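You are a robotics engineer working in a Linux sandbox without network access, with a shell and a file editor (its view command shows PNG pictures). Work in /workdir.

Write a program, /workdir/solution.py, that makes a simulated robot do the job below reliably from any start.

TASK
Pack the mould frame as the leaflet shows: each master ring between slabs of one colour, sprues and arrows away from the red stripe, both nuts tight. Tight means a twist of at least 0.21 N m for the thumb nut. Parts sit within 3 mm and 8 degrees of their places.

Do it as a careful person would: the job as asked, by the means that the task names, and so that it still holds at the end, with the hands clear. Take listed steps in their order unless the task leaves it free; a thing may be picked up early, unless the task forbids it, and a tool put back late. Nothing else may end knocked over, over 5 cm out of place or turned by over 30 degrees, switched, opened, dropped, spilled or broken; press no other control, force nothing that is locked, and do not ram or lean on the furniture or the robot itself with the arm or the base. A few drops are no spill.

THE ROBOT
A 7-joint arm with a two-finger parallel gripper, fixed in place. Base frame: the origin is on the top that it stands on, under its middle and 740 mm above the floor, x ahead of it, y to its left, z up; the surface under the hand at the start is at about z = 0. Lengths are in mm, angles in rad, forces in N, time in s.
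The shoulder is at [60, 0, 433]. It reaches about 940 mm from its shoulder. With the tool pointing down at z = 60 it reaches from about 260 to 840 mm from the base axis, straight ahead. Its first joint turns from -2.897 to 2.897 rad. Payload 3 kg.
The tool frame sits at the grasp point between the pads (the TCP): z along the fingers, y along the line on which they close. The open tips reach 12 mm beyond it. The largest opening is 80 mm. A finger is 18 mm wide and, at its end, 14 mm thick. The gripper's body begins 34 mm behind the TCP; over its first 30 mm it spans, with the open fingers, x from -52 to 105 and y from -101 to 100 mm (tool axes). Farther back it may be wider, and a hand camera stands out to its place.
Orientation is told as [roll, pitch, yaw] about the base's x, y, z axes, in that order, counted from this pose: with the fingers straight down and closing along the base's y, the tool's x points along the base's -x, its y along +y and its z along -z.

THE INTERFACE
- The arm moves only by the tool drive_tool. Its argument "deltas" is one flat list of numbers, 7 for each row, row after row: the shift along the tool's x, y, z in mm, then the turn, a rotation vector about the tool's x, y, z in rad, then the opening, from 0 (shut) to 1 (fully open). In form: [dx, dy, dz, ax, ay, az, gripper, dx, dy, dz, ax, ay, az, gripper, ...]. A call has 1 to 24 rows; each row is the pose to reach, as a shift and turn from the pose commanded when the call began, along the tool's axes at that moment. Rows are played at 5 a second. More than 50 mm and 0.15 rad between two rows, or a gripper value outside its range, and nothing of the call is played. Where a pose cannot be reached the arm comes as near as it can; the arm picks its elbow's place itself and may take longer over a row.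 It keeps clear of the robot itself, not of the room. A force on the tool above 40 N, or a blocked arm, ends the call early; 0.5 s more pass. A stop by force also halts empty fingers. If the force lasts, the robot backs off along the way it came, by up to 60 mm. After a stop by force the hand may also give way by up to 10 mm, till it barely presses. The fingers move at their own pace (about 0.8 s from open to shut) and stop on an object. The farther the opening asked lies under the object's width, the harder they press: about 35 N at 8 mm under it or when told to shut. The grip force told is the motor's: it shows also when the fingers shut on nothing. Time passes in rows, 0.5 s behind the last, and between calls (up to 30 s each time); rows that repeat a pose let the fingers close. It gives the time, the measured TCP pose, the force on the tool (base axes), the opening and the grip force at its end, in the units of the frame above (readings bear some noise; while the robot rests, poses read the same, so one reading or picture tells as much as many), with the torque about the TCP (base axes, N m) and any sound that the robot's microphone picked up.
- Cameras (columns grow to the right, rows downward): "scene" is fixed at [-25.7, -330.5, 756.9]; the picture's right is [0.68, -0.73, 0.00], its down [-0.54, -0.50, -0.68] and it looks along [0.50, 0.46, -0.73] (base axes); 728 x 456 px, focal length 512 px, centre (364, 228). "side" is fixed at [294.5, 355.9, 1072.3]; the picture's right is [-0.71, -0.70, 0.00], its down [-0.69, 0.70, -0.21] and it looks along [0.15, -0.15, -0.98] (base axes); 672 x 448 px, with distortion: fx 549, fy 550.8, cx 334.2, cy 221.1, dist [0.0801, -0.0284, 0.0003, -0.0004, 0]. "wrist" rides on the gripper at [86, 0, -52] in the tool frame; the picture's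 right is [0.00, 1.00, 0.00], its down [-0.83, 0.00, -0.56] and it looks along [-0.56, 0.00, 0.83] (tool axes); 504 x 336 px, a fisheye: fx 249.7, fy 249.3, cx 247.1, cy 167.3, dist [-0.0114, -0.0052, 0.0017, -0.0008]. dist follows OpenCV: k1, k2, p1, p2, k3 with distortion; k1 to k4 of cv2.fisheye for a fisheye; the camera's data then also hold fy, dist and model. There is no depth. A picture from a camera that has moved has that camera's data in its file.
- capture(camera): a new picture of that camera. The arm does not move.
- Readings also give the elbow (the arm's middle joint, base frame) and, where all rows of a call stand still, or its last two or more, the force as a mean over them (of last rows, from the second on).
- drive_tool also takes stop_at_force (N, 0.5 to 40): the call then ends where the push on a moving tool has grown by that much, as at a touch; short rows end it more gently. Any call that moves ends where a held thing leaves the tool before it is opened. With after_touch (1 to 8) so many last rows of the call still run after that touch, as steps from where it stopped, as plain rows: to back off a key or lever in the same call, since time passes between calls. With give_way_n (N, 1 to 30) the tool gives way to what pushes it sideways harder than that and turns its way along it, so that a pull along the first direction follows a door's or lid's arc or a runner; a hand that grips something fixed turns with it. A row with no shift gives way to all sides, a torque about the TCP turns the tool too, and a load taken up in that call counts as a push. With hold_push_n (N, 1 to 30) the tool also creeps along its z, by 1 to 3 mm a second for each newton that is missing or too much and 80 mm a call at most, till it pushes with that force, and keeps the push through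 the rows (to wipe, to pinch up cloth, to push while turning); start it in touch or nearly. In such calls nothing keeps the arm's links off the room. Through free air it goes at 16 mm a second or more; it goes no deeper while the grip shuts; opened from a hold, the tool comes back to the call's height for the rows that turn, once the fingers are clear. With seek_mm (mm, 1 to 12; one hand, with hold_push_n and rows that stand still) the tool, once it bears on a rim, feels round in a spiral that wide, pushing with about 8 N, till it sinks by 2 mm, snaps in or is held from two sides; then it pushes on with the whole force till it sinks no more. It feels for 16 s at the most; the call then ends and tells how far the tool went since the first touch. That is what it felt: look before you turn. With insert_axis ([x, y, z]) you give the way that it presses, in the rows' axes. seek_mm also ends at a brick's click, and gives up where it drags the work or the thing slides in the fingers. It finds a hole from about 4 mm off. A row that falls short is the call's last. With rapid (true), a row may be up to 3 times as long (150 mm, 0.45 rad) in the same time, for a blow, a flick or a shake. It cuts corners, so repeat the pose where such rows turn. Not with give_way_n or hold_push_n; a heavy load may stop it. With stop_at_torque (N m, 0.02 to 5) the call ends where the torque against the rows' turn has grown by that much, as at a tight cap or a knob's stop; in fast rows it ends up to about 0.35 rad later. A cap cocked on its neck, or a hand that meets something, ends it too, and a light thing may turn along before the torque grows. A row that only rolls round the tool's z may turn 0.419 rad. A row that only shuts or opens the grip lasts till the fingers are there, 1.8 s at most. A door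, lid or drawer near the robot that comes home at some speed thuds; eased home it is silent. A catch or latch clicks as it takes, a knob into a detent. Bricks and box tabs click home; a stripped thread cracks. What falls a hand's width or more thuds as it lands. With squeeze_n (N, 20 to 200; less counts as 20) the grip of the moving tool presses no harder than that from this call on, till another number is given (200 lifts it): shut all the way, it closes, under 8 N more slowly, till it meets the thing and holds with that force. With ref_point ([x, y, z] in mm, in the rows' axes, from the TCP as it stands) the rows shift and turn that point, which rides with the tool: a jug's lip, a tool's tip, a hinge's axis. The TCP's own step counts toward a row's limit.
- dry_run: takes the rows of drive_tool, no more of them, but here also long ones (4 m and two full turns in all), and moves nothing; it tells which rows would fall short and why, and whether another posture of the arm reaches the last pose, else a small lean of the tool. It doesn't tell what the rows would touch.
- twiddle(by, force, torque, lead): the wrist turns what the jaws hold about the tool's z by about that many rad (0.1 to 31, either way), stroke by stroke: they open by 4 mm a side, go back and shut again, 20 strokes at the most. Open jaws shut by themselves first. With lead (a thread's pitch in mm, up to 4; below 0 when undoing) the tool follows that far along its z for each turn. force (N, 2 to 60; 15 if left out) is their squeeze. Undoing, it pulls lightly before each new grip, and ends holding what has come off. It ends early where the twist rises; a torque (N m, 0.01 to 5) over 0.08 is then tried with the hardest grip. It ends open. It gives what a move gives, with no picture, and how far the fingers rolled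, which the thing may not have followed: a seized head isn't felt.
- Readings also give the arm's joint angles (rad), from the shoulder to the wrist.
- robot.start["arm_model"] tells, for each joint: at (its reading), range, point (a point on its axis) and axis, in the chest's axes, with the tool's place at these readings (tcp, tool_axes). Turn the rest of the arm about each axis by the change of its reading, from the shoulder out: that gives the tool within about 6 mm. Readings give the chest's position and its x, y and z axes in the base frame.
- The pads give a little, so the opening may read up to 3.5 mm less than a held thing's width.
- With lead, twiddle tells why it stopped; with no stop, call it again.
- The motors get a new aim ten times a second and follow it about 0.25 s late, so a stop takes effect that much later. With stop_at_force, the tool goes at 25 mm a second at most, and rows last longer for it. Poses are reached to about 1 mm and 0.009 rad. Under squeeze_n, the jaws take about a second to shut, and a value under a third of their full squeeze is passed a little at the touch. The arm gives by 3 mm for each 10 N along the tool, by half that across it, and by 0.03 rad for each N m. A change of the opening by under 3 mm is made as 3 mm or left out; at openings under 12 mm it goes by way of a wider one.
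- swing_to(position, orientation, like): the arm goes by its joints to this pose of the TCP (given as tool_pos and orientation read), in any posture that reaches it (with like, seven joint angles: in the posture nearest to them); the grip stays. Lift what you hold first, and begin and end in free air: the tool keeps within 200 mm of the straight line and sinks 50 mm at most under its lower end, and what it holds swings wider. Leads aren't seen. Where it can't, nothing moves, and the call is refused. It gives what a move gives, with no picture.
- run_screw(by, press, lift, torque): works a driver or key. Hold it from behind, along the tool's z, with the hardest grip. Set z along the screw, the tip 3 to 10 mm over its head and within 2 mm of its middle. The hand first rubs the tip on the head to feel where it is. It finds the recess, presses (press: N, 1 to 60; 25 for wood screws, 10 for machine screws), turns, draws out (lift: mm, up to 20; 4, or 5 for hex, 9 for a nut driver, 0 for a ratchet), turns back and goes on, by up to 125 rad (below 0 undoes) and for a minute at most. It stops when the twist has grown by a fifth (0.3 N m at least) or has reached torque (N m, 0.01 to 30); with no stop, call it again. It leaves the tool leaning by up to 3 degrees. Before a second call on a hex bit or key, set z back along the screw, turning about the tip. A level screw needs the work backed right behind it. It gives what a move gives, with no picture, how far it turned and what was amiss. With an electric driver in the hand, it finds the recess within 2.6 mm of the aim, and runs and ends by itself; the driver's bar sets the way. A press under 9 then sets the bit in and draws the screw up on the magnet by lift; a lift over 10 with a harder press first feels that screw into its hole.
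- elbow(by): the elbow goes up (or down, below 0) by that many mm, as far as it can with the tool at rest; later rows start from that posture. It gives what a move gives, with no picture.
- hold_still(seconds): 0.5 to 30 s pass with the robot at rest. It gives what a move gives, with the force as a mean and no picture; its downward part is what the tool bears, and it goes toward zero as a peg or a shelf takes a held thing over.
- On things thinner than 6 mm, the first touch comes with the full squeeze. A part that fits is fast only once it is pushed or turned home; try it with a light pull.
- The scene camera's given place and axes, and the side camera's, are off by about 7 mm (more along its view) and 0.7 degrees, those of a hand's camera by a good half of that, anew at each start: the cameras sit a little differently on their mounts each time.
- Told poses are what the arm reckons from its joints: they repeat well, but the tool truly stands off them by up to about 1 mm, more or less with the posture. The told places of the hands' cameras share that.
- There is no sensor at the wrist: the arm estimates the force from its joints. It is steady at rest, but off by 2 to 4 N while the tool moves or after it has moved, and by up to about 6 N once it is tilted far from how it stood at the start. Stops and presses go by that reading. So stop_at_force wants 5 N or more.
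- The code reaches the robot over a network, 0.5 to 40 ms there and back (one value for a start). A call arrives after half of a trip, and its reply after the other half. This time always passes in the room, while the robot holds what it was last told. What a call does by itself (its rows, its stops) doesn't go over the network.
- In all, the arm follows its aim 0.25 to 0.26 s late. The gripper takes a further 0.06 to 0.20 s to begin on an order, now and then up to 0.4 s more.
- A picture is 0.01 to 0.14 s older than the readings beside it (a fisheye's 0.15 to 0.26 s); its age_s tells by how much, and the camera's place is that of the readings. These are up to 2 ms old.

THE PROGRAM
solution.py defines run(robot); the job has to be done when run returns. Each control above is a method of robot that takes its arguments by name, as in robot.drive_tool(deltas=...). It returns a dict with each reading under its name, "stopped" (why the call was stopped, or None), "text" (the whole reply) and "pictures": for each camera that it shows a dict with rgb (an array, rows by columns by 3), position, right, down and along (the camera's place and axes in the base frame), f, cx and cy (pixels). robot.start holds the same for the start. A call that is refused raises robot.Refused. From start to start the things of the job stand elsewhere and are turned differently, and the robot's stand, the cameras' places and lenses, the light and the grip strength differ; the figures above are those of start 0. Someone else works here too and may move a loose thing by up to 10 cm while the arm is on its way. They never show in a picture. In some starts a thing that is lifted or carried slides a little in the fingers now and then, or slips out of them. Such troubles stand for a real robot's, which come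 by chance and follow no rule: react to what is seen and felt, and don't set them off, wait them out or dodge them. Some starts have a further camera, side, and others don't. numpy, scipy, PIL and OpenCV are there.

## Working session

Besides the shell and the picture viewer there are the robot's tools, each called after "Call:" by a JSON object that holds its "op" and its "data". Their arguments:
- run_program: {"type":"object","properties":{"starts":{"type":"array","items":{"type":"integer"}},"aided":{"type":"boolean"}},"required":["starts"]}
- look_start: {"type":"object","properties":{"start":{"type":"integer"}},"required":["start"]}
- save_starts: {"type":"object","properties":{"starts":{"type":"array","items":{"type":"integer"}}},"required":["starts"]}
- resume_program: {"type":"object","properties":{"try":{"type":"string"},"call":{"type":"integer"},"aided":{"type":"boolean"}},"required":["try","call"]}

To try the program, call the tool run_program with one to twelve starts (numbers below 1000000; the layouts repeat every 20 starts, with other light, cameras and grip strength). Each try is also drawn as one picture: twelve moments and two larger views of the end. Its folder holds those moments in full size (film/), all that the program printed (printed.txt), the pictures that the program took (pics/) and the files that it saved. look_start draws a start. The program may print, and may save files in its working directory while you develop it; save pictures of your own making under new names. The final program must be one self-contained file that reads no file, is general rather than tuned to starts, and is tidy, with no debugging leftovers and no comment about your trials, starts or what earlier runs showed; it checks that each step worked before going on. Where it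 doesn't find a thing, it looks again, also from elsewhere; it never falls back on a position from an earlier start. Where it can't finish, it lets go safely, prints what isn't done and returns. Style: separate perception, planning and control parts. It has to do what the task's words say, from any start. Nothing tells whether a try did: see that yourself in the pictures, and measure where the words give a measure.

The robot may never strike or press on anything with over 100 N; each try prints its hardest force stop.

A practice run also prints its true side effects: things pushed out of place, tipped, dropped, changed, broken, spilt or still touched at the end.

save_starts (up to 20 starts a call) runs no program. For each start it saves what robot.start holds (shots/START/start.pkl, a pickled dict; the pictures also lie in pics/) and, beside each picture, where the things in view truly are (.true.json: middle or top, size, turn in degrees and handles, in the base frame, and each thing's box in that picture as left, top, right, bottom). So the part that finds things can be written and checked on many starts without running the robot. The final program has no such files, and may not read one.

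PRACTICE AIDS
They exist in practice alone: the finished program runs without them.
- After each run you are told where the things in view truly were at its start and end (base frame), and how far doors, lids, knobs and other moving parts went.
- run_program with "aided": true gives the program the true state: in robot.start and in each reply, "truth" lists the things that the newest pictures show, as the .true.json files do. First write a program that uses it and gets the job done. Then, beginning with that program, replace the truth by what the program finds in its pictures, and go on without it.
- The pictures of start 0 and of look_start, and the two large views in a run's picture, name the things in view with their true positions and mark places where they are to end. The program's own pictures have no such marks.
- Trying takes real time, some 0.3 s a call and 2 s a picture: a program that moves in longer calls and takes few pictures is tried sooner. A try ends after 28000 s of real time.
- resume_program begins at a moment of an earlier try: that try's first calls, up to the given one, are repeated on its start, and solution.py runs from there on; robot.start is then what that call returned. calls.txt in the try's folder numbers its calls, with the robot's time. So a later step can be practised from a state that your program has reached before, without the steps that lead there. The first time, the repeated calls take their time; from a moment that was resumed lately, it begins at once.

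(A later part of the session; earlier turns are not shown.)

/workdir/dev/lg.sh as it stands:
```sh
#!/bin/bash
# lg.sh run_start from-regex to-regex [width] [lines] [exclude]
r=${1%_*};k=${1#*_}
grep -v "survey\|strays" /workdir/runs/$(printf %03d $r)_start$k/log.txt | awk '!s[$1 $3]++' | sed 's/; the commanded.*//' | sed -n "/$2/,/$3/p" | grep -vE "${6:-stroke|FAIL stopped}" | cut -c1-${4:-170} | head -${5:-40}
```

```bash
cd /workdir && for r in runs/059_* runs/060_* runs/049_*; do echo $r $(grep -E " calib " $r/log.txt | cut -c1-120); done
```

```text
runs/059_start2004 20 28s calib 5 0.17 [-1.02 0.65 3.05|-1 3 1] [533.1 117.2 0.0|yaw -135.1 tilt 0.0] #0
runs/059_start248 19 32s calib 5 0.17 [-1.71 0.21 1.59|-9 -6 -5] [243.8 460.0 0.0|yaw -90.1 tilt 0.0] #0
runs/059_start3016 19 26s calib 5 0.21 [0.94 -1.24 0.41|7 9 3] [460.3 -243.8 0.0|yaw 179.9 tilt 0.0] #0
runs/059_start3019 19 27s calib 5 0.20 [-0.19 -2.14 -5.08|1 7 -4] [498.8 152.6 -0.0|yaw -135.1 tilt 0.0] #0
runs/059_start3027 19 27s calib 5 0.16 [1.66 -0.71 4.15|-5 2 1] [459.8 -244.1 0.0|yaw 179.7 tilt 0.0] #0
runs/059_start3081 20 28s calib 5 0.16 [1.19 -0.62 3.66|-8 -1 -6] [498.0 153.3 0.0|yaw -134.7 tilt 0.0] #0
runs/059_start3083 20 28s calib 5 0.23 [-0.07 -4.62 4.21|6 2 -0] [459.6 -243.7 0.0|yaw 179.8 tilt 0.0] #0
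runs/059_start3097 19 26s calib 5 0.22 [-3.30 1.71 8.95|-3 5 4] [532.3 117.1 0.0|yaw -134.8 tilt 0.0] #0
runs/059_start388 27 43s calib 5 0.18 [5.41 -0.89 -7.68|5 5 1] [244.2 462.5 -0.0|yaw -90.2 tilt 0.0] #0
runs/059_start88 19 24s calib 5 0.17 [-1.75 2.89 4.35|7 4 -1] [244.1 460.1 0.0|yaw -90.0 tilt 0.0] #0
runs/060_start101 20 27s calib 5 0.21 [2.84 -0.90 4.94|3 -0 -2] [497.9 153.1 0.0|yaw -134.6 tilt 0.0] #0
runs/060_start106 19 28s calib 5 0.17 [-2.93 -1.53 -3.51|2 -1 -3] [497.9 152.8 -0.0|yaw -135.4 tilt 0.0] #0
runs/060_start118 19 27s calib 5 0.19 [2.20 3.71 -3.26|-2 5 -1] [497.7 153.9 -0.0|yaw -134.9 tilt 0.0] #0
runs/060_start1210 19 26s calib 5 0.18 [0.08 1.71 1.48|2 -1 -6] [533.3 118.1 0.0|yaw -134.6 tilt 0.0] #0
runs/060_start2003 20 28s calib 5 0.19 [2.20 -0.29 2.70|-8 1 -5] [459.7 -243.3 0.0|yaw -179.9 tilt 0.0] #0
runs/060_start2004 20 28s calib 5 0.18 [-1.53 0.60 3.04|-1 6 -2] [533.1 117.3 0.0|yaw -134.9 tilt 0.0] #0
runs/060_start2006 20 28s calib 5 0.21 [3.88 -0.16 -4.43|-7 4 -6] [496.8 152.7 -0.0|yaw -134.4 tilt 0.0] #0
runs/060_start28 20 32s calib 5 0.16 [-3.38 -1.00 -4.58|-6 4 2] [243.8 460.1 -0.0|yaw -90.7 tilt 0.0] #0
runs/060_start3083 20 28s calib 5 0.23 [0.01 -4.65 4.23|6 2 1] [459.6 -243.6 0.0|yaw 179.7 tilt 0.0] #0
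runs/060_start3097 19 26s calib 5 0.23 [-3.74 2.16 9.20|-1 7 4] [532.4 117.1 0.0|yaw -134.7 tilt 0.0] #0
runs/060_start33 19 26s calib 5 0.19 [0.49 0.27 -5.22|-3 3 3] [533.3 116.5 -0.0|yaw -135.2 tilt 0.0] #0
runs/060_start388 27 42s calib 5 0.19 [5.70 -0.93 -7.66|5 3 5] [244.1 462.5 -0.0|yaw -90.4 tilt 0.0] #0
runs/049_start1208 27 42s calib 5 0.17 [0.84 0.46 -1.45|-6 0 5] [243.6 459.9 -0.0|yaw -89.7 tilt 0.0] #0
runs/049_start388 27 43s calib 5 0.18 [5.27 -0.88 -7.66|5 6 0] [244.1 462.5 -0.0|yaw -90.1 tilt 0.0] #0
```

```bash
cd /workdir && sed -n '90,440p' src/30_planning.py
```

```text
        return angles


def clearance(tool, opening, obstacles):
    """The least distance of the hand from the obstacles' points."""
    points = carry(inverse(tool), obstacles)
    points = points[np.abs(points[:, :2]).max(axis=1) < 140]
    return min(box_distance(points, *box).min(initial=30) for box in finger_boxes(opening) + HAND_BOXES)


def lowest(tool, boxes):
    corners = [corner for low, high in boxes for corner in itertools.product(*zip(low, high))]
    return carry(tool, corners)[:, 2].min()


def clears_bench(tool, opening):
    return lowest(tool, finger_boxes(opening)) > 0.4 and lowest(tool, HAND_BOXES) > 4


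def hold_at(x, y, tips, yaw, lean=0.0):
    """The tool's pose over a point, with the finger tips at the height `tips`."""
    return pose(x, y, tips + TIP * np.cos(lean) + 9 * abs(np.sin(lean)), yaw) @ DOWN @ turn(y=lean)


class Grasp:
    """The tool's pose in a part's frame, with the width between the pads."""

    def __init__(self, tool, width, cost=0.0, spare=10.0):
        self.tool, self.width, self.cost, self.opening = tool, width, cost, min(80.0, width + spare)


ACROSS, ALONG, ALL_ROUND = (np.pi / 2, -np.pi / 2), (0, np.pi), np.radians(np.arange(0, 360, 15))
NUT_GRIP, NUT_WIDTH = 4.0, 29.5               # the height of the finger tips on a nut, and their gap


def fitting_grasps(model):
    """The grasps with which a part can be put in its place."""
    if model is PIN:
        leans = np.radians(np.arange(-24, 25, 6))
        return [Grasp(hold_at(0, 0, 18, yaw, lean), 7.5) for yaw in ALL_ROUND for lean in leans]
    if model is NUT:
        return [Grasp(hold_at(0, 0, NUT_GRIP, yaw), NUT_WIDTH) for yaw in ALL_ROUND]
    if model is FRAME:
        return [Grasp(hold_at(0, 0, 2, yaw), 69.8) for yaw in ACROSS]
    if model is PLATE:
        return [Grasp(hold_at(0, 0, 9, yaw), 60) for yaw in ACROSS]
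    if model is RING:
        holds = [(1.8, yaw + skew, 22.2, 4 * abs(skew)) for yaw in ACROSS for skew in (-0.6, -0.3, 0, 0.3, 0.6)]
    else:
        holds = [(4, yaw, 44.9, 0) for yaw in ACROSS] + [(4, yaw, 60.8, 2) for yaw in ALONG]
    return [Grasp(hold_at(0, 0, tips, yaw), width, cost + (10 - spare) / 3, spare)
            for tips, yaw, width, cost in holds for spare in (10, 6)]


def fetching_grasps(model):
    """The grasps with which a part can be shifted to where it is easier to take."""
    if model is PIN:
        return fitting_grasps(model)
    if model is NUT:
        holds = [(0, 0, tips, yaw, NUT_WIDTH, tips / 2, 10) for yaw in ALL_ROUND for tips in (4, 10)]
    elif model is FRAME:
        bars = [(0, y, 69.8, abs(y) / 3) for y in (-18, -9, 0, 9, 18)]
        bars += [(-29, 0, 11.8, 2), (29, 0, 11.8, 2), (-96, 0, 30, 6), (96, 0, 30, 6)]
        holds = [(x, y, 2, yaw, width, cost, 10) for x, y, width, cost in bars for yaw in ACROSS]
    elif model is PLATE:
        holds = [(0, 0, 9, yaw, 60, 0, 10) for yaw in ACROSS] + [(0, 0, 9, yaw, 13, 2, 10) for yaw in ALONG]
    elif model is RING:
        holds = [(0, 0, tips, yaw + skew, 22.2, abs(skew) + tips, 8)
                 for yaw in ACROSS for skew in np.linspace(-0.75, 0.75, 7) for tips in (1.8, 5.5)]
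        holds += [(0, 12.7, 1.2, yaw, 47.6, 5, 8) for yaw in ALONG] + [(0, 29, 1.2, yaw, 8, 7, 10) for yaw in ACROSS]
    else:
        sides = [(0, y, yaw, 44.9) for y in (-24, -12, 0, 12, 24) for yaw in ACROSS]
        sides += [(x, 0, yaw, 60.8) for x in (-17, -9, 0, 9, 17) for yaw in ALONG]
        holds = [(x, y, tips, yaw + skew, width, abs(x + y) / 6 + tips + 25 * abs(skew), 10 + 40 * abs(skew))
                 for x, y, yaw, width in sides for tips, skew in ((2, 0), (7, 0), (2, -0.25), (2, 0.25))]
    leans = np.radians(np.arange(-20, 41, 5))
    return [Grasp(hold_at(x, y, tips, yaw, lean), *rest) for x, y, tips, yaw, *rest in holds for lean in leans]


def turning_grasps(part):
    """The level grasps along its y with which a part that has tipped over can be turned back."""
    pivots = {PIN: [((0, 0, z), 7.5, abs(z - 19) / 12) for z in (7, 19, 31)],
              NUT: [((0, 0, 11), NUT_WIDTH, 1)], RING: [((0, 12.7, 4.5), 47.6, 1)],
              **dict.fromkeys(SLABS, [((x, 0, 7), 60.8, abs(x) / 10) for x in (-12, 0, 12)])}
    on_pads = ((0, 4), (0, 9), (-4, 8), (4, 8), (-6.5, 10), (6.5, 10))
    upright = rigid(part.pose[:3, :3].T, 0) @ pose(yaw=yaw_of(part.pose))
    turns = [upright @ pose(yaw=yaw) @ DOWN @ turn(y=lean) for yaw in ALONG for lean in np.radians(range(-36, 55, 3))]
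    return [Grasp(pose(*pivot) @ axes @ pose(-u, 0, -v), width, cost + np.hypot(u, v) / 2)
            for pivot, width, cost in pivots.get(part.model, ()) for axes in turns for u, v in on_pads]


def end_grasps(part):
    """The grasps on the foot and the top of a part that lies on its side, also with the pads' very corners."""
    length = part.model.high[2]
    ways = itertools.product(np.radians(np.arange(0, 360, 5)), ACROSS, (0, -5, 5, -8, 8, -9.7, 9.7), (9, 10.3, 11.6))
    return [Grasp(pose(0, 0, length / 2, yaw) @ turn(x=side) @ pose(-u, 0, -v), length, u * u / 12 + 2 * v - 6, 8)
            for yaw, side, u, v in ways]


def any_grasps(part):
    """All grasps that suit the way in which a part lies."""
    grasps = fetching_grasps(part.model)
    if part.model in SLABS and tilt_of(part.pose) > 2:
        for grasp in grasps:
            grasp.tool = inverse(part.pose) @ part.turned_over().pose @ grasp.tool
    return grasps if part.is_level else grasps + turning_grasps(part) + end_grasps(part)


def turned_back(part):
    """The part on the bench, turned towards upright as far as one grasp allows.

    A pin stands on either end, and a ring sinks flat from half way.
    """
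    rest = part.model.nearest_rest(tilt_of(part.pose))
    swing = np.radians(76 if part.model is NUT else 82)
    tilts = {PIN: (0, np.pi), RING: [np.pi / 4]}.get(part.model, [max(0, rest - swing)])
    return [part.tipped(tilt).grounded() for tilt in tilts if rest]


def ways_to_turn(part):
    """The part's pose; for a part that lies on its head, one for each way in which it can be turned back."""
    if tilt_of(part.pose) < 3.1:
        return [part.pose]
    yaws = np.add(yaw_of(part.pose), ALONG if part.model.period else ALL_ROUND[::2])
    return [pose(*part.pose[:3, 3], yaw) @ turn(y=part.model.rests[-1]) for yaw in yaws]


def keeping_clear(grasps, parts):
    """The grasps with which the hand keeps off the bench for at least one of the parts' poses."""
    return [grasp for grasp in grasps if any(clears_bench(part.pose @ grasp.tool, grasp.opening) for part in parts)]


def equal_poses(model, place):
    """The poses in which the part looks as it does in this one."""
    return [place @ pose(yaw=yaw) for yaw in np.arange(0, 2 * np.pi - 0.01, model.period or np.pi / 12)]


class Step:
    """A part and its seat on the base plate.

    Counted from the seat, the part is lined up at `hover` and comes to rest at `rest`,
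    and the finger tips have to stay over `rim`.
    """

    def __init__(self, model, seat, hover, rim, rest=0.0):
        self.model, self.seat, self.hover, self.rim, self.rest = model, seat, hover, rim, rest


def packing_steps():
    first, second, top = BASE_TOP, BASE_TOP + LAYER, BASE_TOP + 2 * LAYER
    over_studs, thread = STUD_TOP + 3, 6 * PITCH
    return ([Step(PIN, pose(x, y, 5, -0.7 * np.sign(x)), 16, 9) for x, y in BUSHES]
            + [Step(FRAME, pose(z=first), over_studs - first, 0)]
            + [Step(bed, pose(x, 0, first), 15, LAYER) for bed, x in zip(BEDS, WINDOWS)]
            + [Step(RING, pose(x, CAVITY_Y, second - 4.5), 8, 4.5) for x in WINDOWS]
            + [Step(FRAME, pose(z=second), over_studs - second, 4.5)]
            + [Step(cover, pose(x, 0, second), 15, LAYER) for cover, x in zip(COVERS, WINDOWS)]
            + [Step(PLATE, pose(z=top), over_studs - top, 0)]
            + [Step(NUT, pose(x, y, top + PLATE_THICK), over_studs - top - PLATE_THICK, 0, thread) for x, y in STUDS])


def is_seated(part, seat, proud):
    """Whether a part is in its seat, or at most so far over it."""
    x, y, z = part.middle - Thing(part.model, seat).middle
    turned = wrap(yaw_of(part.pose) - yaw_of(seat), part.model.period) if part.model.period else 0
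    return np.hypot(x, y) < 2.5 and -2 < z < proud and abs(turned) < 0.1 and tilt_of(part.pose) < 0.08 + proud / 50


class Planner:
    def __init__(self, reach):
        self.reach = reach
        self.area = np.float32([reach.shoulder[:2]])          # the outline of what is known to be bench
        self.barred = []                                      # the tool's poses in grasps that have just failed

    def note_bench(self, point):
        self.area = cv2.convexHull(np.float32([*self.area, point[:2]]))[:, 0]

    def off_bench(self, point):
        return -cv2.pointPolygonTest(self.area, point[:2].tolist(), True)

    def cost(self, tool, opening, obstacles):
        """How awkward a tool pose is; infinite where it is out of reach or would collide."""
        slack = min(self.reach.slack(tool), self.reach.slack(raised(tool, 40)))
        if slack < 0 or not clears_bench(tool, opening) or self.off_bench(carry(tool, (0, 0, -self.reach.hand))) > 110:
            return np.inf
        room = clearance(tool, opening, obstacles)
        return np.inf if room < 1 else 30 / (slack + 5) + 12 / (room + 1)

    def is_barred(self, tool):
        changes = (inverse(tool) @ other for other in self.barred)
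        return any(np.linalg.norm(c[:3, 3]) < 6 and abs(c[1, 1]) > 0.9 and c[2, 2] > 0.98 for c in changes)

    def ranked(self, grasps, part, obstacles):
        """The grasps that are possible, with their costs, the best first."""
        options = []
        for grasp in grasps:
            tool = part.pose @ grasp.tool
            cost = np.inf if self.is_barred(tool) else self.cost(tool, grasp.opening, obstacles)
            options.append((cost + grasp.cost + 12 * (np.pi - tilt_of(tool)), grasp))
        return sorted((option for option in options if option[0] < np.inf), key=lambda option: option[0])

    def grasp_to_fit(self, part, seat, obstacles):
        """The cost of the best grasp to bring a part to its seat, that grasp, and the part's pose there."""
        best = (np.inf, None, None)
        if not part.is_level:
            return best
        for taking, grasp in self.ranked(fitting_grasps(part.model), part, obstacles)[:14]:
            for place in equal_poses(part.model, seat):
                tool = place @ grasp.tool
                off_front = abs(wrap(yaw_of(tool) - yaw_of(seat) - np.pi / 2))
                rolled = abs(self.reach.roll(tool) - self.reach.roll(part.pose @ grasp.tool))
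                cost = taking + off_front + rolled / 3
                if cost < best[0]:
                    cost += self.cost(raised(tool, 10), grasp.width + 6, obstacles) / 2
                    best = min(best, (cost, grasp, place), key=lambda option: option[0])
        return best

    def free_places(self, part, obstacles, raised_floor):
        """The part at free places on the bench, or on a thing that serves as a floor; the nearest first."""
        changes = itertools.product(grid(342, 18).reshape(-1, 3), ALL_ROUND[::3] - np.pi)
        for shift, yaw in sorted(changes, key=lambda change: np.linalg.norm(change[0]) + 80 * abs(change[1])):
            middle = part.middle + shift
            if self.off_bench(middle) < 0 and 290 < self.reach.radius(middle) < 740:
                foot = raised_floor.model.level if raised_floor and raised_floor.gap(middle) < -18 else 0
                there = Thing(part.model, about(part.middle, pose(*shift[:2], foot, yaw)) @ part.pose)
                beside = obstacles[(obstacles[:, 2] > foot + 1) & (obstacles[:, 2] < 101)]
                if there.gap(beside).min() > max(12, 30 - part.model.radius):
                    yield there

    def is_handy(self, part, seat, obstacles):
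        """Whether a part at this pose is easy to take to its seat."""
        grasp = self.grasp_to_fit(part, seat, obstacles)[1]
        return grasp is not None and self.cost(part.pose @ grasp.tool, grasp.opening, obstacles) < 3

    def grasp_to_fetch(self, part, seat, obstacles, raised_floor, turning):
        """A grasp and a free pose at which the part is turned more upright, or else is easier to take; or None."""
        def first_easy(options, there):
            return next((g for g in options if self.cost(there.pose @ g.tool, g.opening, obstacles) < 4), None)

        resting = part.resting()
        goals = turned_back(part) if turning else [resting]
        grasps = [grasp for _, grasp in self.ranked(keeping_clear(any_grasps(part), goals), part, obstacles)]
        onward = keeping_clear(keeping_clear(turning_grasps(resting), turned_back(resting)), [resting])
        for goal in goals:
            suited = keeping_clear(grasps, [goal])[:12]
            for there in self.free_places(goal, obstacles, raised_floor) if suited else ():
                grasp = first_easy(suited, there)
                if grasp and (turning or first_easy(onward, there) or self.is_handy(there, seat, obstacles)):
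                    return grasp, there.pose
        return None

    def push(self, part, obstacles):
        """Two poses of the shut fingers: behind a part, and where they have pushed it into the open; or None."""
        if part.points[:, 2].max() > part.resting().points[:, 2].max() + 2:
            return None
        options, walls = [(np.inf, None)], obstacles[(obstacles[:, 2] < 101) & (part.gap(obstacles) < 220)]
        for yaw, aside, spin in itertools.product(np.radians(range(0, 360, 5)), (0, -4, 4, -8, 8), ACROSS + ALONG):
            course = pose(*part.middle[:2], 0, yaw)
            tool = course @ hold_at(carry(inverse(course), part.points)[:, 0].min() - 18, aside, 1.5, spin)
            worst = 0
            for length in range(0, 190, 12):
                shift = pose(*length * course[:3, 0])
                worst = max(worst, self.cost(shift @ tool, 1, obstacles))
                gap = Thing(part.model, shift @ part.pose).gap(walls).min(initial=25) if worst < np.inf else -np.inf
                if gap < -3 or self.off_bench(carry(shift, part.middle)) > 20:
                    break
                if length > 20 and gap > 12:
                    options.append((worst + abs(aside) / 2 + length / 8 - gap, (tool, shift @ tool)))
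        return min(options, key=lambda option: option[0])[1]

    def drag(self, part, obstacles):
        """Two poses of the shut fingers: on top of a part, and where they have drawn it into the open; or None."""
        points, options = part.points, []
        walls = obstacles[obstacles[:, 2] > points[:, 2].min() + 3]

        def openness(shift):
            gaps = [Thing(part.model, pose(*share * shift) @ part.pose).gap(walls).min() for share in (0.3, 1)]
            return np.minimum(gaps, 20).sum() - abs(self.reach.radius(part.middle + shift) - 500) / 10

        shift = max((carry(pose(yaw=yaw), (35, 0, 0)) for yaw in ALL_ROUND), key=openness)
        tops = points[points[:, 2] > points[:, 2].max() - 0.7]
        for top, yaw, aside in itertools.product(tops[::len(tops) // 12 + 1], ALL_ROUND, (0, -6, 6)):
            tool = hold_at(*top[:2], top[2] - 1.5, yaw) @ pose(aside)
            ends = tool, pose(*shift) @ tool
            off_middle = np.linalg.norm(np.cross(top - part.middle, unit(shift))[2])
            options.append((sum(self.cost(end, 1, obstacles) for end in ends) + (abs(aside) + off_middle) / 4, ends))
        cost, ends = min(options, key=lambda option: option[0])
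        return ends if cost < np.inf else None

    def viewpoint(self, target, height, obstacles, yaw, avoid=()):
        """A tool pose, near this yaw but not near those to avoid, from which the hand camera sees a point well."""
        options = []
        slants, lifts = (0.45, 0.3, 0.6, 0.1, 0.75, -0.1), (0, 50, 110, 180)
        for turned, slant, aside, lift in itertools.product(ALL_ROUND - np.pi, slants, (0, -0.5, 0.5), lifts):
            eye = height + lift + 52 - target[2]
            tool = pose(*target[:2], height + lift, yaw + turned) @ pose(86 - eye * np.tan(slant), eye * aside) @ DOWN
            repeated = sum(abs(wrap(yaw + turned - yaw_of(other))) < 1.3 for other in avoid)
            options.append((abs(turned) + 3 * abs(slant - 0.45) + 4 * abs(aside) + lift / 40 + 8 * repeated, tool))
        for _, tool in sorted(options, key=lambda option: option[0]):
            if self.reach.slack(tool) > 15 and clearance(tool, 80, obstacles) > 12:
                return tool
        return None

    def between(self, a, b, share):
        """A pose on the way from a to b that keeps the last joint within its range."""
        spin = wrap(heading_of(b) - heading_of(a))
        wanted = self.reach.roll(b) - self.reach.roll(a) + self.reach.bearing(b[:, 3]) - self.reach.bearing(a[:, 3])
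        spin += 2 * np.pi * np.round((wanted - spin) / (2 * np.pi)) * (abs(spin) > 0.2)
        axes = turn(*(1 - share) * lean_of(a) + share * lean_of(b)) @ pose(yaw=heading_of(a) + share * spin) @ DOWN
        return rigid(axes[:3, :3], a[:3, 3] + share * (b[:3, 3] - a[:3, 3]))

    def swing(self, tool, angles, goal, obstacles):
        """Poses over the tool and over the goal between which the arm can go by its joints, and its last angles."""
        for height in range(100, 420, 40):
            ends = [at_height(end, max(end[2, 3], height)) for end in (tool, goal)]
            first, last = self.reach.posture(ends[0], angles), self.reach.posture(ends[1])
            way = [self.reach.tool_at(first + share * (last - first)) for share in np.linspace(0, 1, 25)[1:-1]]
            if all(lowest(p, finger_boxes(80) + HAND_BOXES) > 62 and clearance(p, 80, obstacles) > 12 for p in way):
                return ends[0], ends[1], last
        return None

    def safe_height(self, tool, load, obstacles):
        """The least height at which the tool, and a load in the tool's frame, pass over this place."""
        height = 75.0
        if load:
            carried = Thing(load.model, tool @ load.pose)
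            standing = obstacles[len(STAND):]
            under = standing[carried.gap(standing) < 22, 2].max(initial=16 if load.model.radius < 60 else 42)
            height = under + 12 + tool[2, 3] - carried.points[:, 2].min()
        while height < 330 and clearance(at_height(tool, height), 80, obstacles) < 8:
            height += 10
        return height

    def route(self, a, b, load, obstacles):
        """Waypoints from a to b that stay low but clear, and keep off the arm's column."""
        reach = self.reach
        turned = max(abs(reach.roll(b) - reach.roll(a)), np.linalg.norm(lean_of(b) - lean_of(a)))
        count = int(max(apart(a, b) / 30, turned / 0.26)) + 1
        way = [self.between(a, b, k / count) for k in range(count + 1)]
        least = min(280.0, reach.radius(a[:, 3]), reach.radius(b[:, 3]))
        way = [reach.outward(tool, least - reach.radius(tool[:, 3])) for tool in way]
        heights = [a[2, 3]] + [self.safe_height(tool, load, obstacles) for tool in way[1:-1]] + [b[2, 3]]
        heights = np.maximum(heights, min(a[2, 3], b[2, 3]))
        way = [at_height(tool, max(heights[max(k - 1, 0):k + 2])) for k, tool in enumerate(way)]
        return [reach.outward(tool, 1.3 * (FOLDED - 5 - reach.span(tool))) for tool in way] + [b]
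```

```bash
cd /workdir && cat dev/debug.py | head -120; cat dev/ed.py; grep -v -E "strays|survey" runs/060_start2004/log.txt | sed -n '25,70p' | cut -c1-180
```

```text
# ---- development harness ----
import pickle as _pk, io as _io, base64 as _b64, zlib as _zl, time as _tm, traceback as _tb
_LOG = []; _PICS = []; _N = [0]; _T = [0.0]
_MODELS = {m.name: m for m in list(globals().values()) + list(SLABS) if isinstance(m, Model)}
def _fmt(a):
    if isinstance(a, np.ndarray) and a.shape == (4, 4):
        s = step_of(a)
        if np.linalg.norm(s[3:]) < 0.3: return '[%.2f %.2f %.2f|%.0f %.0f %.0f]' % (*s[:3], *s[3:] * 1e3)
        return '[%.1f %.1f %.1f|yaw %.1f tilt %.1f]' % (*s[:3], np.degrees(yaw_of(a)), np.degrees(tilt_of(a)))
    if isinstance(a, np.ndarray): return '(' + ' '.join('%.2f' % x for x in a.ravel()) + ')'
    if isinstance(a, (float, np.floating)): return '%.2f' % a
    return str(a)
def _pack(t): return ([_pack(x) for x in t.model.things] if isinstance(t.model, Stack) else t.model.name, t.pose.copy(), t.support)
def _unpack(p):
    if isinstance(p[0], str): return Thing(_MODELS[p[0]], p[1], p[2])
    st = Stack(_unpack(p[0][0])); st.things = [_unpack(x) for x in p[0]]; return Thing(st, p[1], p[2])
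def log(*a, pic=None):
    line = '%d %.0fs ' % (_N[0], _T[0]) + ' '.join(_fmt(x) for x in a)
    if pic:
        v, ts = pic; line += ' #%d' % len(_PICS)
        _PICS.append(dict(line=line, lens={k: x for k, x in v.lens.items() if k != 'rgb'}, opening=v.opening, mount=(v.mount.on_tool, v.mount.bias, v.mount.correction), things=[_pack(t) for t in ts]))
    _LOG.append(line)
class _Spy:
    def __init__(s, r): s.r = r; s.start = r.start; s.Refused = r.Refused; s.calls = []; s.n = 0
    def __getattr__(s, name):
        def f(**kw):
            d = getattr(s.r, name)(**kw); _N[0] += 1; _T[0] = d.get('time', _T[0])
            if name == 'capture':
                for p in d['pictures'].values(): p['n'] = s.n; p['cam'] = kw['camera']
                s.n += kw['camera'] == 'wrist'
            else:
                known = ('time', 'tool_pos', 'orientation', 'wrist_force', 'ft_torque', 'grip_', 'joint', 'elbow', 'chest')
                extra = ' / '.join(l for l in d['text'].split('\n') if not l.startswith(known))
                opts = {k: v for k, v in kw.items() if k != 'deltas'}
                s.calls.append('%d %s %s rows %d t %s p %s o %s F %s M %s g %s %s q %s | %s' % (_N[0], name, opts, len(kw.get('deltas', ())) // 7, d.get('time'), d.get('tool_pos'), d.get('orientation'), d.get('wrist_force'), d.get('ft_torque'), d.get('grip_width'), d.get('grip_force'), d.get('joint angles'), extra))
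                extra = ' / '.join(l for l in extra.split(' / ') if not l.startswith(('mean force', 'stops so far')))
                if d['stopped'] or extra.strip(): log('!!', name, extra[:400])
            return d
        return f
def _state(job):
    m = job.arm.mount
    return dict(call=_N[0], pairs=m.pairs[:40], corr=m.correction, on=m.on_tool, bias=m.bias, mould=_pack(job.mould), bench=[_pack(t) for t in job.loose], aim=job.arm.aim, opening=job.arm.opening, places=job.planner.area, leaflet=job.leaflet.astype(np.float32), flush=list(job.flush_readings))
def _restore(job, s):
    m = job.arm.mount; m.pairs, m.correction, m.on_tool, m.bias = s['pairs'], s['corr'], s['on'], s['bias']
    job.mould = _unpack(s['mould']); job.stack = job.mould.model; [job.planner.note_bench(p) for p in s["places"]]; job.leaflet = s.get('leaflet', job.leaflet); job.loose = [_unpack(t) for t in s['bench'] if t[0] != 'leaflet']
    job.arm.aim, job.arm.opening = s["aim"], s["opening"]; _N[0] = s['call']; job.flush_readings = s.get('flush', [-0.1])
def _nutyaw(arm):
    d = arm.robot.r.capture(camera='wrist'); T = d.get('truth', []); T = T['things'] if isinstance(T, dict) and 'things' in T else T; _N[0] += 1
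    return [(t['yaw'], t['foot_top_z'][0]) for t in T if 'nut' in t['name'] and np.hypot(*(np.array(t['centre'][:2]) - arm.pose[:2, 3])) < 10]
_sd, _tt = Arm.spin_down, Job.tighten
def _sd2(arm, *a): arm.y0 = _nutyaw(arm); _sd(arm, *a); arm.y1 = _nutyaw(arm)
def _tt2(job): _tt(job); y = _nutyaw(job.arm); a = job.arm; log('NUT', a.y0, a.y1, y, y and a.y0 and (a.y0[0][0] - y[0][0]) % 360)
Arm.spin_down, Job.tighten = _sd2, _tt2
def run(robot):
    spy = _Spy(robot); job = Job(spy); states = {}; t0 = _tm.time()
    try:
        if _RESUME: _restore(job, _pk.loads(_zl.decompress(_b64.b64decode(_RESUME))))
        else: job.prepare()
        _before(job)
        for k, step in enumerate(packing_steps()):
            if _FIRST <= k <= _LAST:
                states[k] = _state(job); log('== step', k, step.model.name, 'real %d' % (_tm.time() - t0)); job.fit(step)
        states[_LAST + 1] = _state(job)
        _extra(job); log('DONE')
    except Exception: log(_tb.format_exc()[-900:])
    log('real', _tm.time() - t0, 'cpu', _tm.process_time())
    open('log.txt', 'w').write('\n'.join(_LOG) + '\n'); open('replies.txt', 'w').write('\n'.join(spy.calls) + '\n')
    _pk.dump(dict(pics=_PICS, states=states), open('dbg.pkl', 'wb'))
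def _extra(job): pass
def _before(job): pass
def sub(p,a,b,cnt=1):
    s=open(p).read();assert a in s,(p,a);open(p,'w').write(s.replace(a,b) if cnt==0 else s.replace(a,b,cnt))
def between(p,a,b,new):
    s=open(p).read();i=s.index(a);j=s.index(b,i) if b else len(s);open(p,'w').write(s[:i]+new+s[j:])
H,M,P,L,C,J=['/workdir/src/'+n+'.py' for n in ('00_head','10_models','20_perception','30_planning','40_control','50_job')]
45 98s align [0.20 -0.24 -0.30|2 1 4] mould [0.02 -0.25 0.21|1 -1 -1] 0.89 #9
55 108s sunk 0.01 (-0.50 -1.80 0.80)
61 114s placed [0.20 0.31 -0.00|-0 -3 0] 0.86 0.83 #10
64 118s placed [0.17 0.31 -0.03|-0 -0 0] 0.94 0.84 #11
64 118s == step 1 guide pin real 288
67 123s confirm guide pin [-0.47 0.83 0.00|0 0 0] 0.58 0.73 #12
67 123s grasp 6.20 [0.0 0.0 31.6|yaw -45.0 tilt 168.0]
70 127s confirm guide pin [-0.40 0.35 0.00|0 0 0] 0.70 0.65 #13
73 131s shut 6.60 [0.27 -0.82 0.26|1 -1 1] 0.43 #14
75 136s !! drive_tool stopped in row 18: the held thing left the tool; the commanded pose is now the measured one
75 136s FAIL stopped in row 18: the held thing left the tool; the commanded pose is now the measured one
76 136s recover 0.00 [609.7 99.5 60.1|yaw -31.8 tilt 169.6] #15
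88 151s mould [0.09 -0.00 0.00|0 0 -0] 0.87 0.88
88 151s stray guide pin [624.7 127.4 3.1|yaw -124.7 tilt 90.0] 0.73 0.79 0.64 0.85 #16
88 151s stray guide pin [624.7 127.4 3.1|yaw -124.7 tilt 90.0] 0.73 0.79 0.64 0.85 #17
88 151s stray guide pin [624.7 127.4 3.1|yaw -124.7 tilt 90.0] 0.73 0.79 0.64 0.85 #18
91 159s confirm guide pin [0.00 0.69 -0.84|-24 0 -0] 0.52 0.82 #22
91 159s drag [625.7 127.7 3.1|yaw -123.3 tilt 90.0]
101 181s mould [0.12 0.02 0.00|0 0 -1] 0.87 0.87
101 181s stray guide pin [603.1 96.3 3.2|yaw 55.1 tilt 90.0] 0.67 0.72 0.64 0.88 #23
101 181s stray guide pin [603.1 96.3 3.2|yaw 55.1 tilt 90.0] 0.67 0.72 0.64 0.88 #24
101 181s stray guide pin [603.1 96.3 3.2|yaw 55.1 tilt 90.0] 0.67 0.72 0.64 0.88 #25
101 181s FAIL the hand cannot get at the guide pin
102 181s recover 79.40 [619.9 131.8 140.0|yaw -31.7 tilt 180.0] #29
106 190s confirm guide pin [-0.00 -0.12 -0.23|-2 0 0] 0.89 0.65 #30
106 190s drag [603.1 96.0 3.2|yaw 55.3 tilt 90.0]
116 212s mould [0.14 -0.03 0.00|0 0 -1] 0.89 0.90
116 212s stray guide pin [624.6 127.3 3.7|yaw -124.9 tilt 90.0] 0.70 0.75 0.65 0.87 #31
116 212s stray guide pin [624.6 127.3 3.7|yaw -124.9 tilt 90.0] 0.70 0.75 0.65 0.87 #32
116 212s stray guide pin [624.6 127.3 3.7|yaw -124.9 tilt 90.0] 0.70 0.75 0.65 0.87 #33
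116 212s FAIL the hand cannot get at the guide pin
117 212s recover 79.40 [605.8 90.2 139.9|yaw 118.2 tilt 179.9] #37
121 222s confirm guide pin [-0.00 1.17 -1.08|-19 0 0] 0.48 0.80 #38
121 222s drag [626.1 127.5 3.7|yaw -123.9 tilt 90.0]
131 244s mould [0.34 0.13 0.00|0 0 -1] 0.87 0.86
131 244s stray guide pin [625.0 128.3 3.6|yaw -123.6 tilt 90.0] 0.59 0.66 0.62 0.86 #39
131 244s stray guide pin [625.0 128.3 3.6|yaw -123.6 tilt 90.0] 0.59 0.66 0.62 0.86 #40
131 244s stray guide pin [625.0 128.3 3.6|yaw -123.6 tilt 90.0] 0.59 0.66 0.62 0.86 #41
131 244s FAIL the hand cannot get at the guide pin
132 244s recover 79.40 [620.4 130.9 139.8|yaw -31.7 tilt 179.9] #45
136 254s confirm guide pin [0.00 0.14 0.94|18 0 -0] 0.88 0.59 #46
136 254s drag [624.6 127.4 3.6|yaw -124.6 tilt 90.0]
146 272s mould [0.21 0.14 0.00|0 0 -0] 0.86 0.84
146 272s stray guide pin [624.7 127.5 3.1|yaw -124.0 tilt 90.0] 0.64 0.71 0.62 0.86 #47
146 272s stray guide pin [624.7 127.5 3.1|yaw -124.0 tilt 90.0] 0.64 0.71 0.62 0.86 #48
146 272s stray guide pin [624.7 127.5 3.1|yaw -124.0 tilt 90.0] 0.64 0.71 0.62 0.86 #49
```

```bash
cd /workdir && python3 dev/show.py 60_2004 raw 16 17 18 22; cat tmp/dbg1.py | head -50; grep -n "def finger_boxes" -A14 src/10_models.py; grep -n "HAND_BOXES =" -A4 src/10_models.py
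```

```text
import sys;sys.path.insert(0,'dev')
from util import *
s=loaddbg()
class R: pass
def job(run,k):
    r=R();r.start=pickle.load(open('shots/%d/start.pkl'%(int(run.split('_')[1])%20),'rb'));j=s.Job(r)
    s._restore(j,pickle.load(open(rundir(run)+'/dbg.pkl','rb'))['states'][k]);return j
if __name__=='__main__':
    j=job('21_0',9);f=j.on_bench(s.FRAME)[0];print(f.pose[:3,3]);
    for y in (0,1,2): print(j.planner.viewpoint(f.pose[:3,3],90,j.obstacles(),y) is None)
    for run,k,m in (('21_5',7,s.RING),('21_9',11,s.COVERS[1])):
        j=job(run,k);seat=j.mould.pose@s.packing_steps()[k].seat
        for t in j.on_bench(m):
            O=j.obstacles(t);print(s._fmt(t.pose))
            G=s.fetching_grasps(m);G=sorted(G,key=lambda g:-j.reach.slack(t.pose@g.tool))[:10]
            for g in G: print('  ',s._fmt(g.tool),'slack %.1f %.1f clear %.1f'%(j.reach.slack(t.pose@g.tool),j.reach.slack(s.raised(t.pose@g.tool,40)),s.clearance(t.pose@g.tool,g.opening,O)),'place %.1f %.1f'%(j.reach.slack(s.raised(seat@g.tool,10)),s.clearance(s.raised(seat@g.tool,10),g.width+6,O)))
242:def finger_boxes(opening):
243-    """The fingers as boxes (low corner, high corner) in the tool frame."""
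244-    gap = opening / 2
245-    right = [((-9, gap, -10), (9, gap + 14, TIP)), ((-10, gap + 6, -18), (10, gap + 21, -7)),
246-             ((-11, gap + 9, -45), (11, gap + 27, -16))]
247-    return right + [((low[0], -high[1], low[2]), (high[0], -low[1], high[2])) for low, high in right]
248-
249-
250-HAND_BOXES = [((-45, -101, -45), (36, 101, -34)), ((-52, -101, -260), (36, 101, -45)),
251-              ((36, -25, -56), (98, 25, -48)), ((36, -25, -260), (108, 25, -56))]
252-STAND = np.vstack([Rect(356, 362, -21, 44).rim(z, 8)[:, :3] for z in (78, 100)])   # the plate under the arm
253-MAST_BEARING = 2.48                           # of the mast on that plate, seen from the shoulder
254-
255-
250:HAND_BOXES = [((-45, -101, -45), (36, 101, -34)), ((-52, -101, -260), (36, 101, -45)),
251-              ((36, -25, -56), (98, 25, -48)), ((36, -25, -260), (108, 25, -56))]
252-STAND = np.vstack([Rect(356, 362, -21, 44).rim(z, 8)[:, :3] for z in (78, 100)])   # the plate under the arm
253-MAST_BEARING = 2.48                           # of the mast on that plate, seen from the shoulder
254-
```

View /workdir/tmp/a.png

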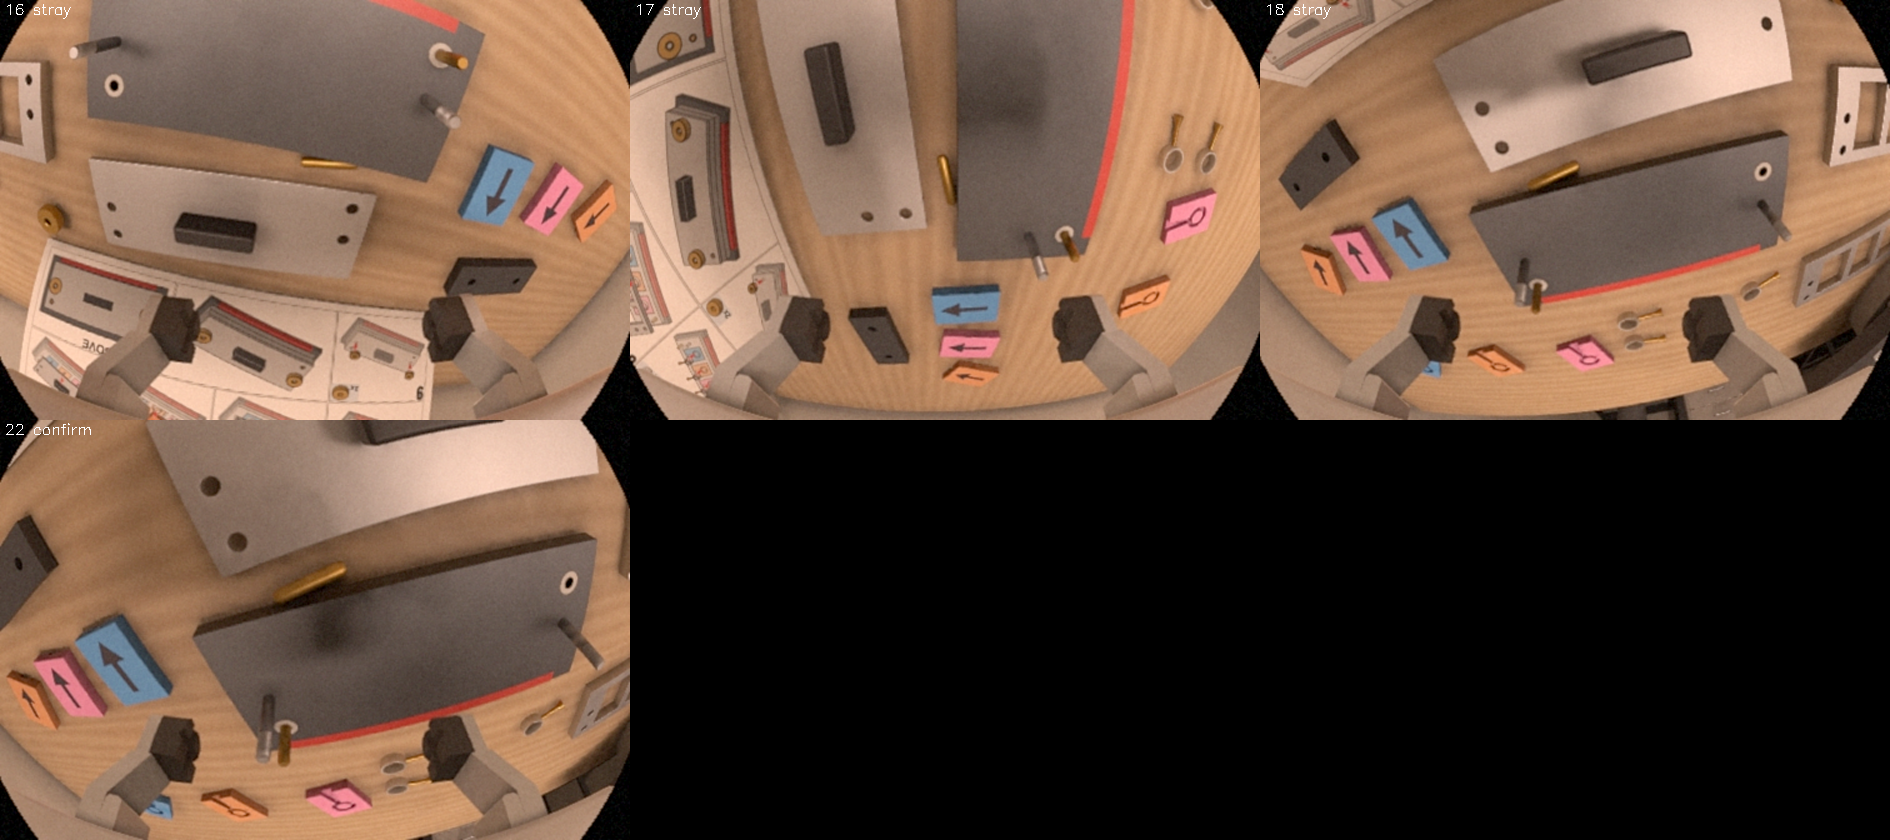

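```bash
cd /workdir && cat tmp/ringhook.py; dev/lg.sh 60_3083 "step 6" "step 9" 170 60 "survey|inhand|mould \[.*\] 0.[0-9]* 0.[0-9]*$|caught"
```

```text
def _before(job):
    rng = np.random.default_rng(int(abs(job.arm.mount.correction[0, 3]) * 1e6) % 100000)
    which, yaw = WINDOWS[rng.integers(3)], rng.choice([-1, 1]) * rng.uniform(0.09, 0.3)
    old, done = Job.insert, []
    def insert(job, step, place):
        if step.model is RING and step.seat[0, 3] == which and not done:
            done.append(1); log('HOOK', yaw); place = place @ pose(yaw=yaw)
        return old(job, step, place)
    Job.insert = insert
292 446s == step 6 master ring real 714
295 448s follow master ring [('master ring', '[-19.8 -80.9 0.0|yaw -41.7 tilt 0.0]', '0.59'), ('master ring', '[0.85 -1.04 0.00|0 0 -2]', '0.58')]
301 461s stray master ring [496.1 -152.7 0.0|yaw 52.6 tilt 0.0] 0.58 0.59 0.61 0.72 #52
304 480s confirm master ring [] #58
314 492s stray master ring [462.8 -81.7 0.3|yaw 72.4 tilt 0.0] 0.48 0.46 0.55 0.74 #59
314 492s stock master ring [460.5 -82.6 0.0|yaw 68.5 tilt 0.0] 0.48 0.84
317 516s confirm master ring [] #65
327 527s stray master ring [462.4 -82.5 0.0|yaw 70.5 tilt 0.0] 0.47 0.47 0.56 0.74 #66
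327 527s stock master ring [461.9 -82.0 0.0|yaw 71.7 tilt 0.0] 0.48 0.89
330 546s confirm master ring [] #72
340 557s stray master ring [462.6 -82.3 0.0|yaw 72.3 tilt 0.0] 0.47 0.48 0.55 0.72 #73
340 557s stock master ring [460.3 -82.1 0.0|yaw 72.6 tilt 0.0] 0.48 0.84
343 571s confirm master ring [('master ring', '[0.66 -2.53 0.00|0 0 -13]', '0.74', '0.85')] #79
343 571s follow master ring [('master ring', '[0.57 0.68 0.00|0 0 4]', '0.51')]
343 571s grasp 5.91 [0.0 0.0 13.8|yaw 107.2 tilt 180.0]
346 576s confirm master ring [-0.03 0.69 0.00|0 0 -11] 0.79 0.83 #80
349 580s shut 21.80 [0.05 0.08 0.10|-0 4 3] 0.51 #81
350 581s HOOK 0.26
354 593s align [-0.17 -0.01 -0.46|-3 3 -21] mould [0.08 -0.08 -0.33|5 4 0] 0.65 #82
358 597s sunk 0.55 (-0.70 -0.10 -0.10)
364 604s placed [0.14 -0.53 0.12|2 0 234] 0.62 0.61 #83
364 604s FAIL the master ring does not sit in its place
365 604s recover 79.80 [529.6 -255.6 100.1|yaw -59.0 tilt 179.9] #84
375 615s stray master ring [520.3 -235.5 21.7|yaw -167.4 tilt 22.5] 0.52 0.67 0.24 0.47 #85
381 634s follow master ring [('master ring', '[2.61 -0.92 0.00|0 0 65]', '0.53')]
384 638s stray master ring [518.0 -235.8 21.3|yaw -165.5 tilt 7.2] 0.63 0.71 0.26 0.49 #91
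393 668s stray master ring [582.5 -265.9 28.7|yaw -140.6 tilt 63.3] 0.36 0.26 0.24 0.34 #97
402 692s stray master ring [934.6 -144.1 26.8|yaw 173.7 tilt 31.3] 0.41 0.41 0.34 0.39 #103
405 710s follow master ring []
411 718s follow master ring []
411 718s stray master ring [516.2 69.1 48.2|yaw -177.7 tilt 32.5] 0.35 0.35 0.23 0.15 #109
414 737s follow master ring []
420 745s stray master ring [339.3 -250.1 22.3|yaw -176.9 tilt 53.2] 0.43 0.33 0.23 0.34 #115
429 776s stray master ring [78.8 -212.8 36.6|yaw 174.9 tilt 44.3] 0.36 0.45 0.36 0.21 #121
438 805s stray master ring [416.7 -278.4 7.1|yaw -170.6 tilt 40.3] 0.35 0.27 0.25 0.35 #127
441 826s confirm master ring [] #133
451 837s stray master ring [495.6 -152.5 0.0|yaw 52.6 tilt 0.0] 0.53 0.54 0.62 0.82 #134
460 867s stray master ring [582.3 -259.4 28.2|yaw -139.5 tilt 61.8] 0.32 0.15 0.20 0.33 #140
469 889s stray master ring [664.6 74.6 43.5|yaw -164.8 tilt 31.4] 0.57 0.57 0.35 0.15 #146
472 906s follow master ring [('master ring', '[0.93 -0.39 0.00|0 0 1]', '0.51')]
478 918s follow master ring []
478 918s stray master ring [449.2 -303.7 40.5|yaw -151.8 tilt 38.7] 0.50 0.11 0.24 0.34 #152
487 942s stray master ring [36.6 -169.6 6.2|yaw -109.6 tilt 34.8] 0.56 0.56 0.31 0.09 #158
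496 963s stray master ring [44.4 -228.1 35.8|yaw -114.5 tilt 60.6] 0.46 0.43 0.30 0.32 #164
505 989s stray master ring [501.0 -284.8 9.1|yaw -148.9 tilt 53.5] 0.31 0.27 0.27 0.35 #170
508 1005s confirm master ring [] #176
515 1012s follow master ring [('master ring', '[-18.1 -81.0 0.0|yaw -40.5 tilt 0.0]', '0.55'), ('master ring', '[4.12 0.40 0.00|0 0 99]', '0.53')]
518 1016s stray master ring [495.5 -152.4 0.0|yaw 52.4 tilt 0.0] 0.52 0.51 0.63 0.82 #177
527 1043s stray master ring [579.8 -253.4 59.0|yaw 93.4 tilt 96.9] 0.30 0.26 0.15 0.31 #183
536 1067s stray master ring [686.5 117.5 16.5|yaw -164.3 tilt 34.1] 0.41 0.39 0.37 0.06 #189
542 1086s follow master ring []
545 1094s stray master ring [502.8 -248.3 40.1|yaw -143.9 tilt 57.8] 0.42 0.27 0.19 0.36 #195
554 1116s stray master ring [46.6 -172.5 11.6|yaw 179.2 tilt 35.0] 0.60 0.57 0.30 0.11 #201
563 1138s stray master ring [220.7 -528.8 59.1|yaw -122.5 tilt 32.4] 0.37 0.41 0.33 0.38 #207
572 1169s stray master ring [488.5 -284.9 8.1|yaw -170.7 tilt 46.5] 0.23 0.19 0.31 0.35 #213
575 1191s confirm master ring [('master ring', '[0.59 -0.01 -0.00|0 0 19]', '0.77', '0.89')] #219
575 1191s grasp 6.33 [0.0 0.0 13.8|yaw 107.2 tilt 180.0]
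578 1196s confirm master ring [-0.11 -0.09 0.00|0 0 1] 0.76 0.83 #220
581 1199s shut 21.80 [-0.51 -0.01 0.23|-1 1 14] 0.65 #221
585 1209s align [-0.28 0.16 -0.53|-1 4 -17] mould [0.16 -0.41 -0.46|4 4 2] 0.68 #222
```

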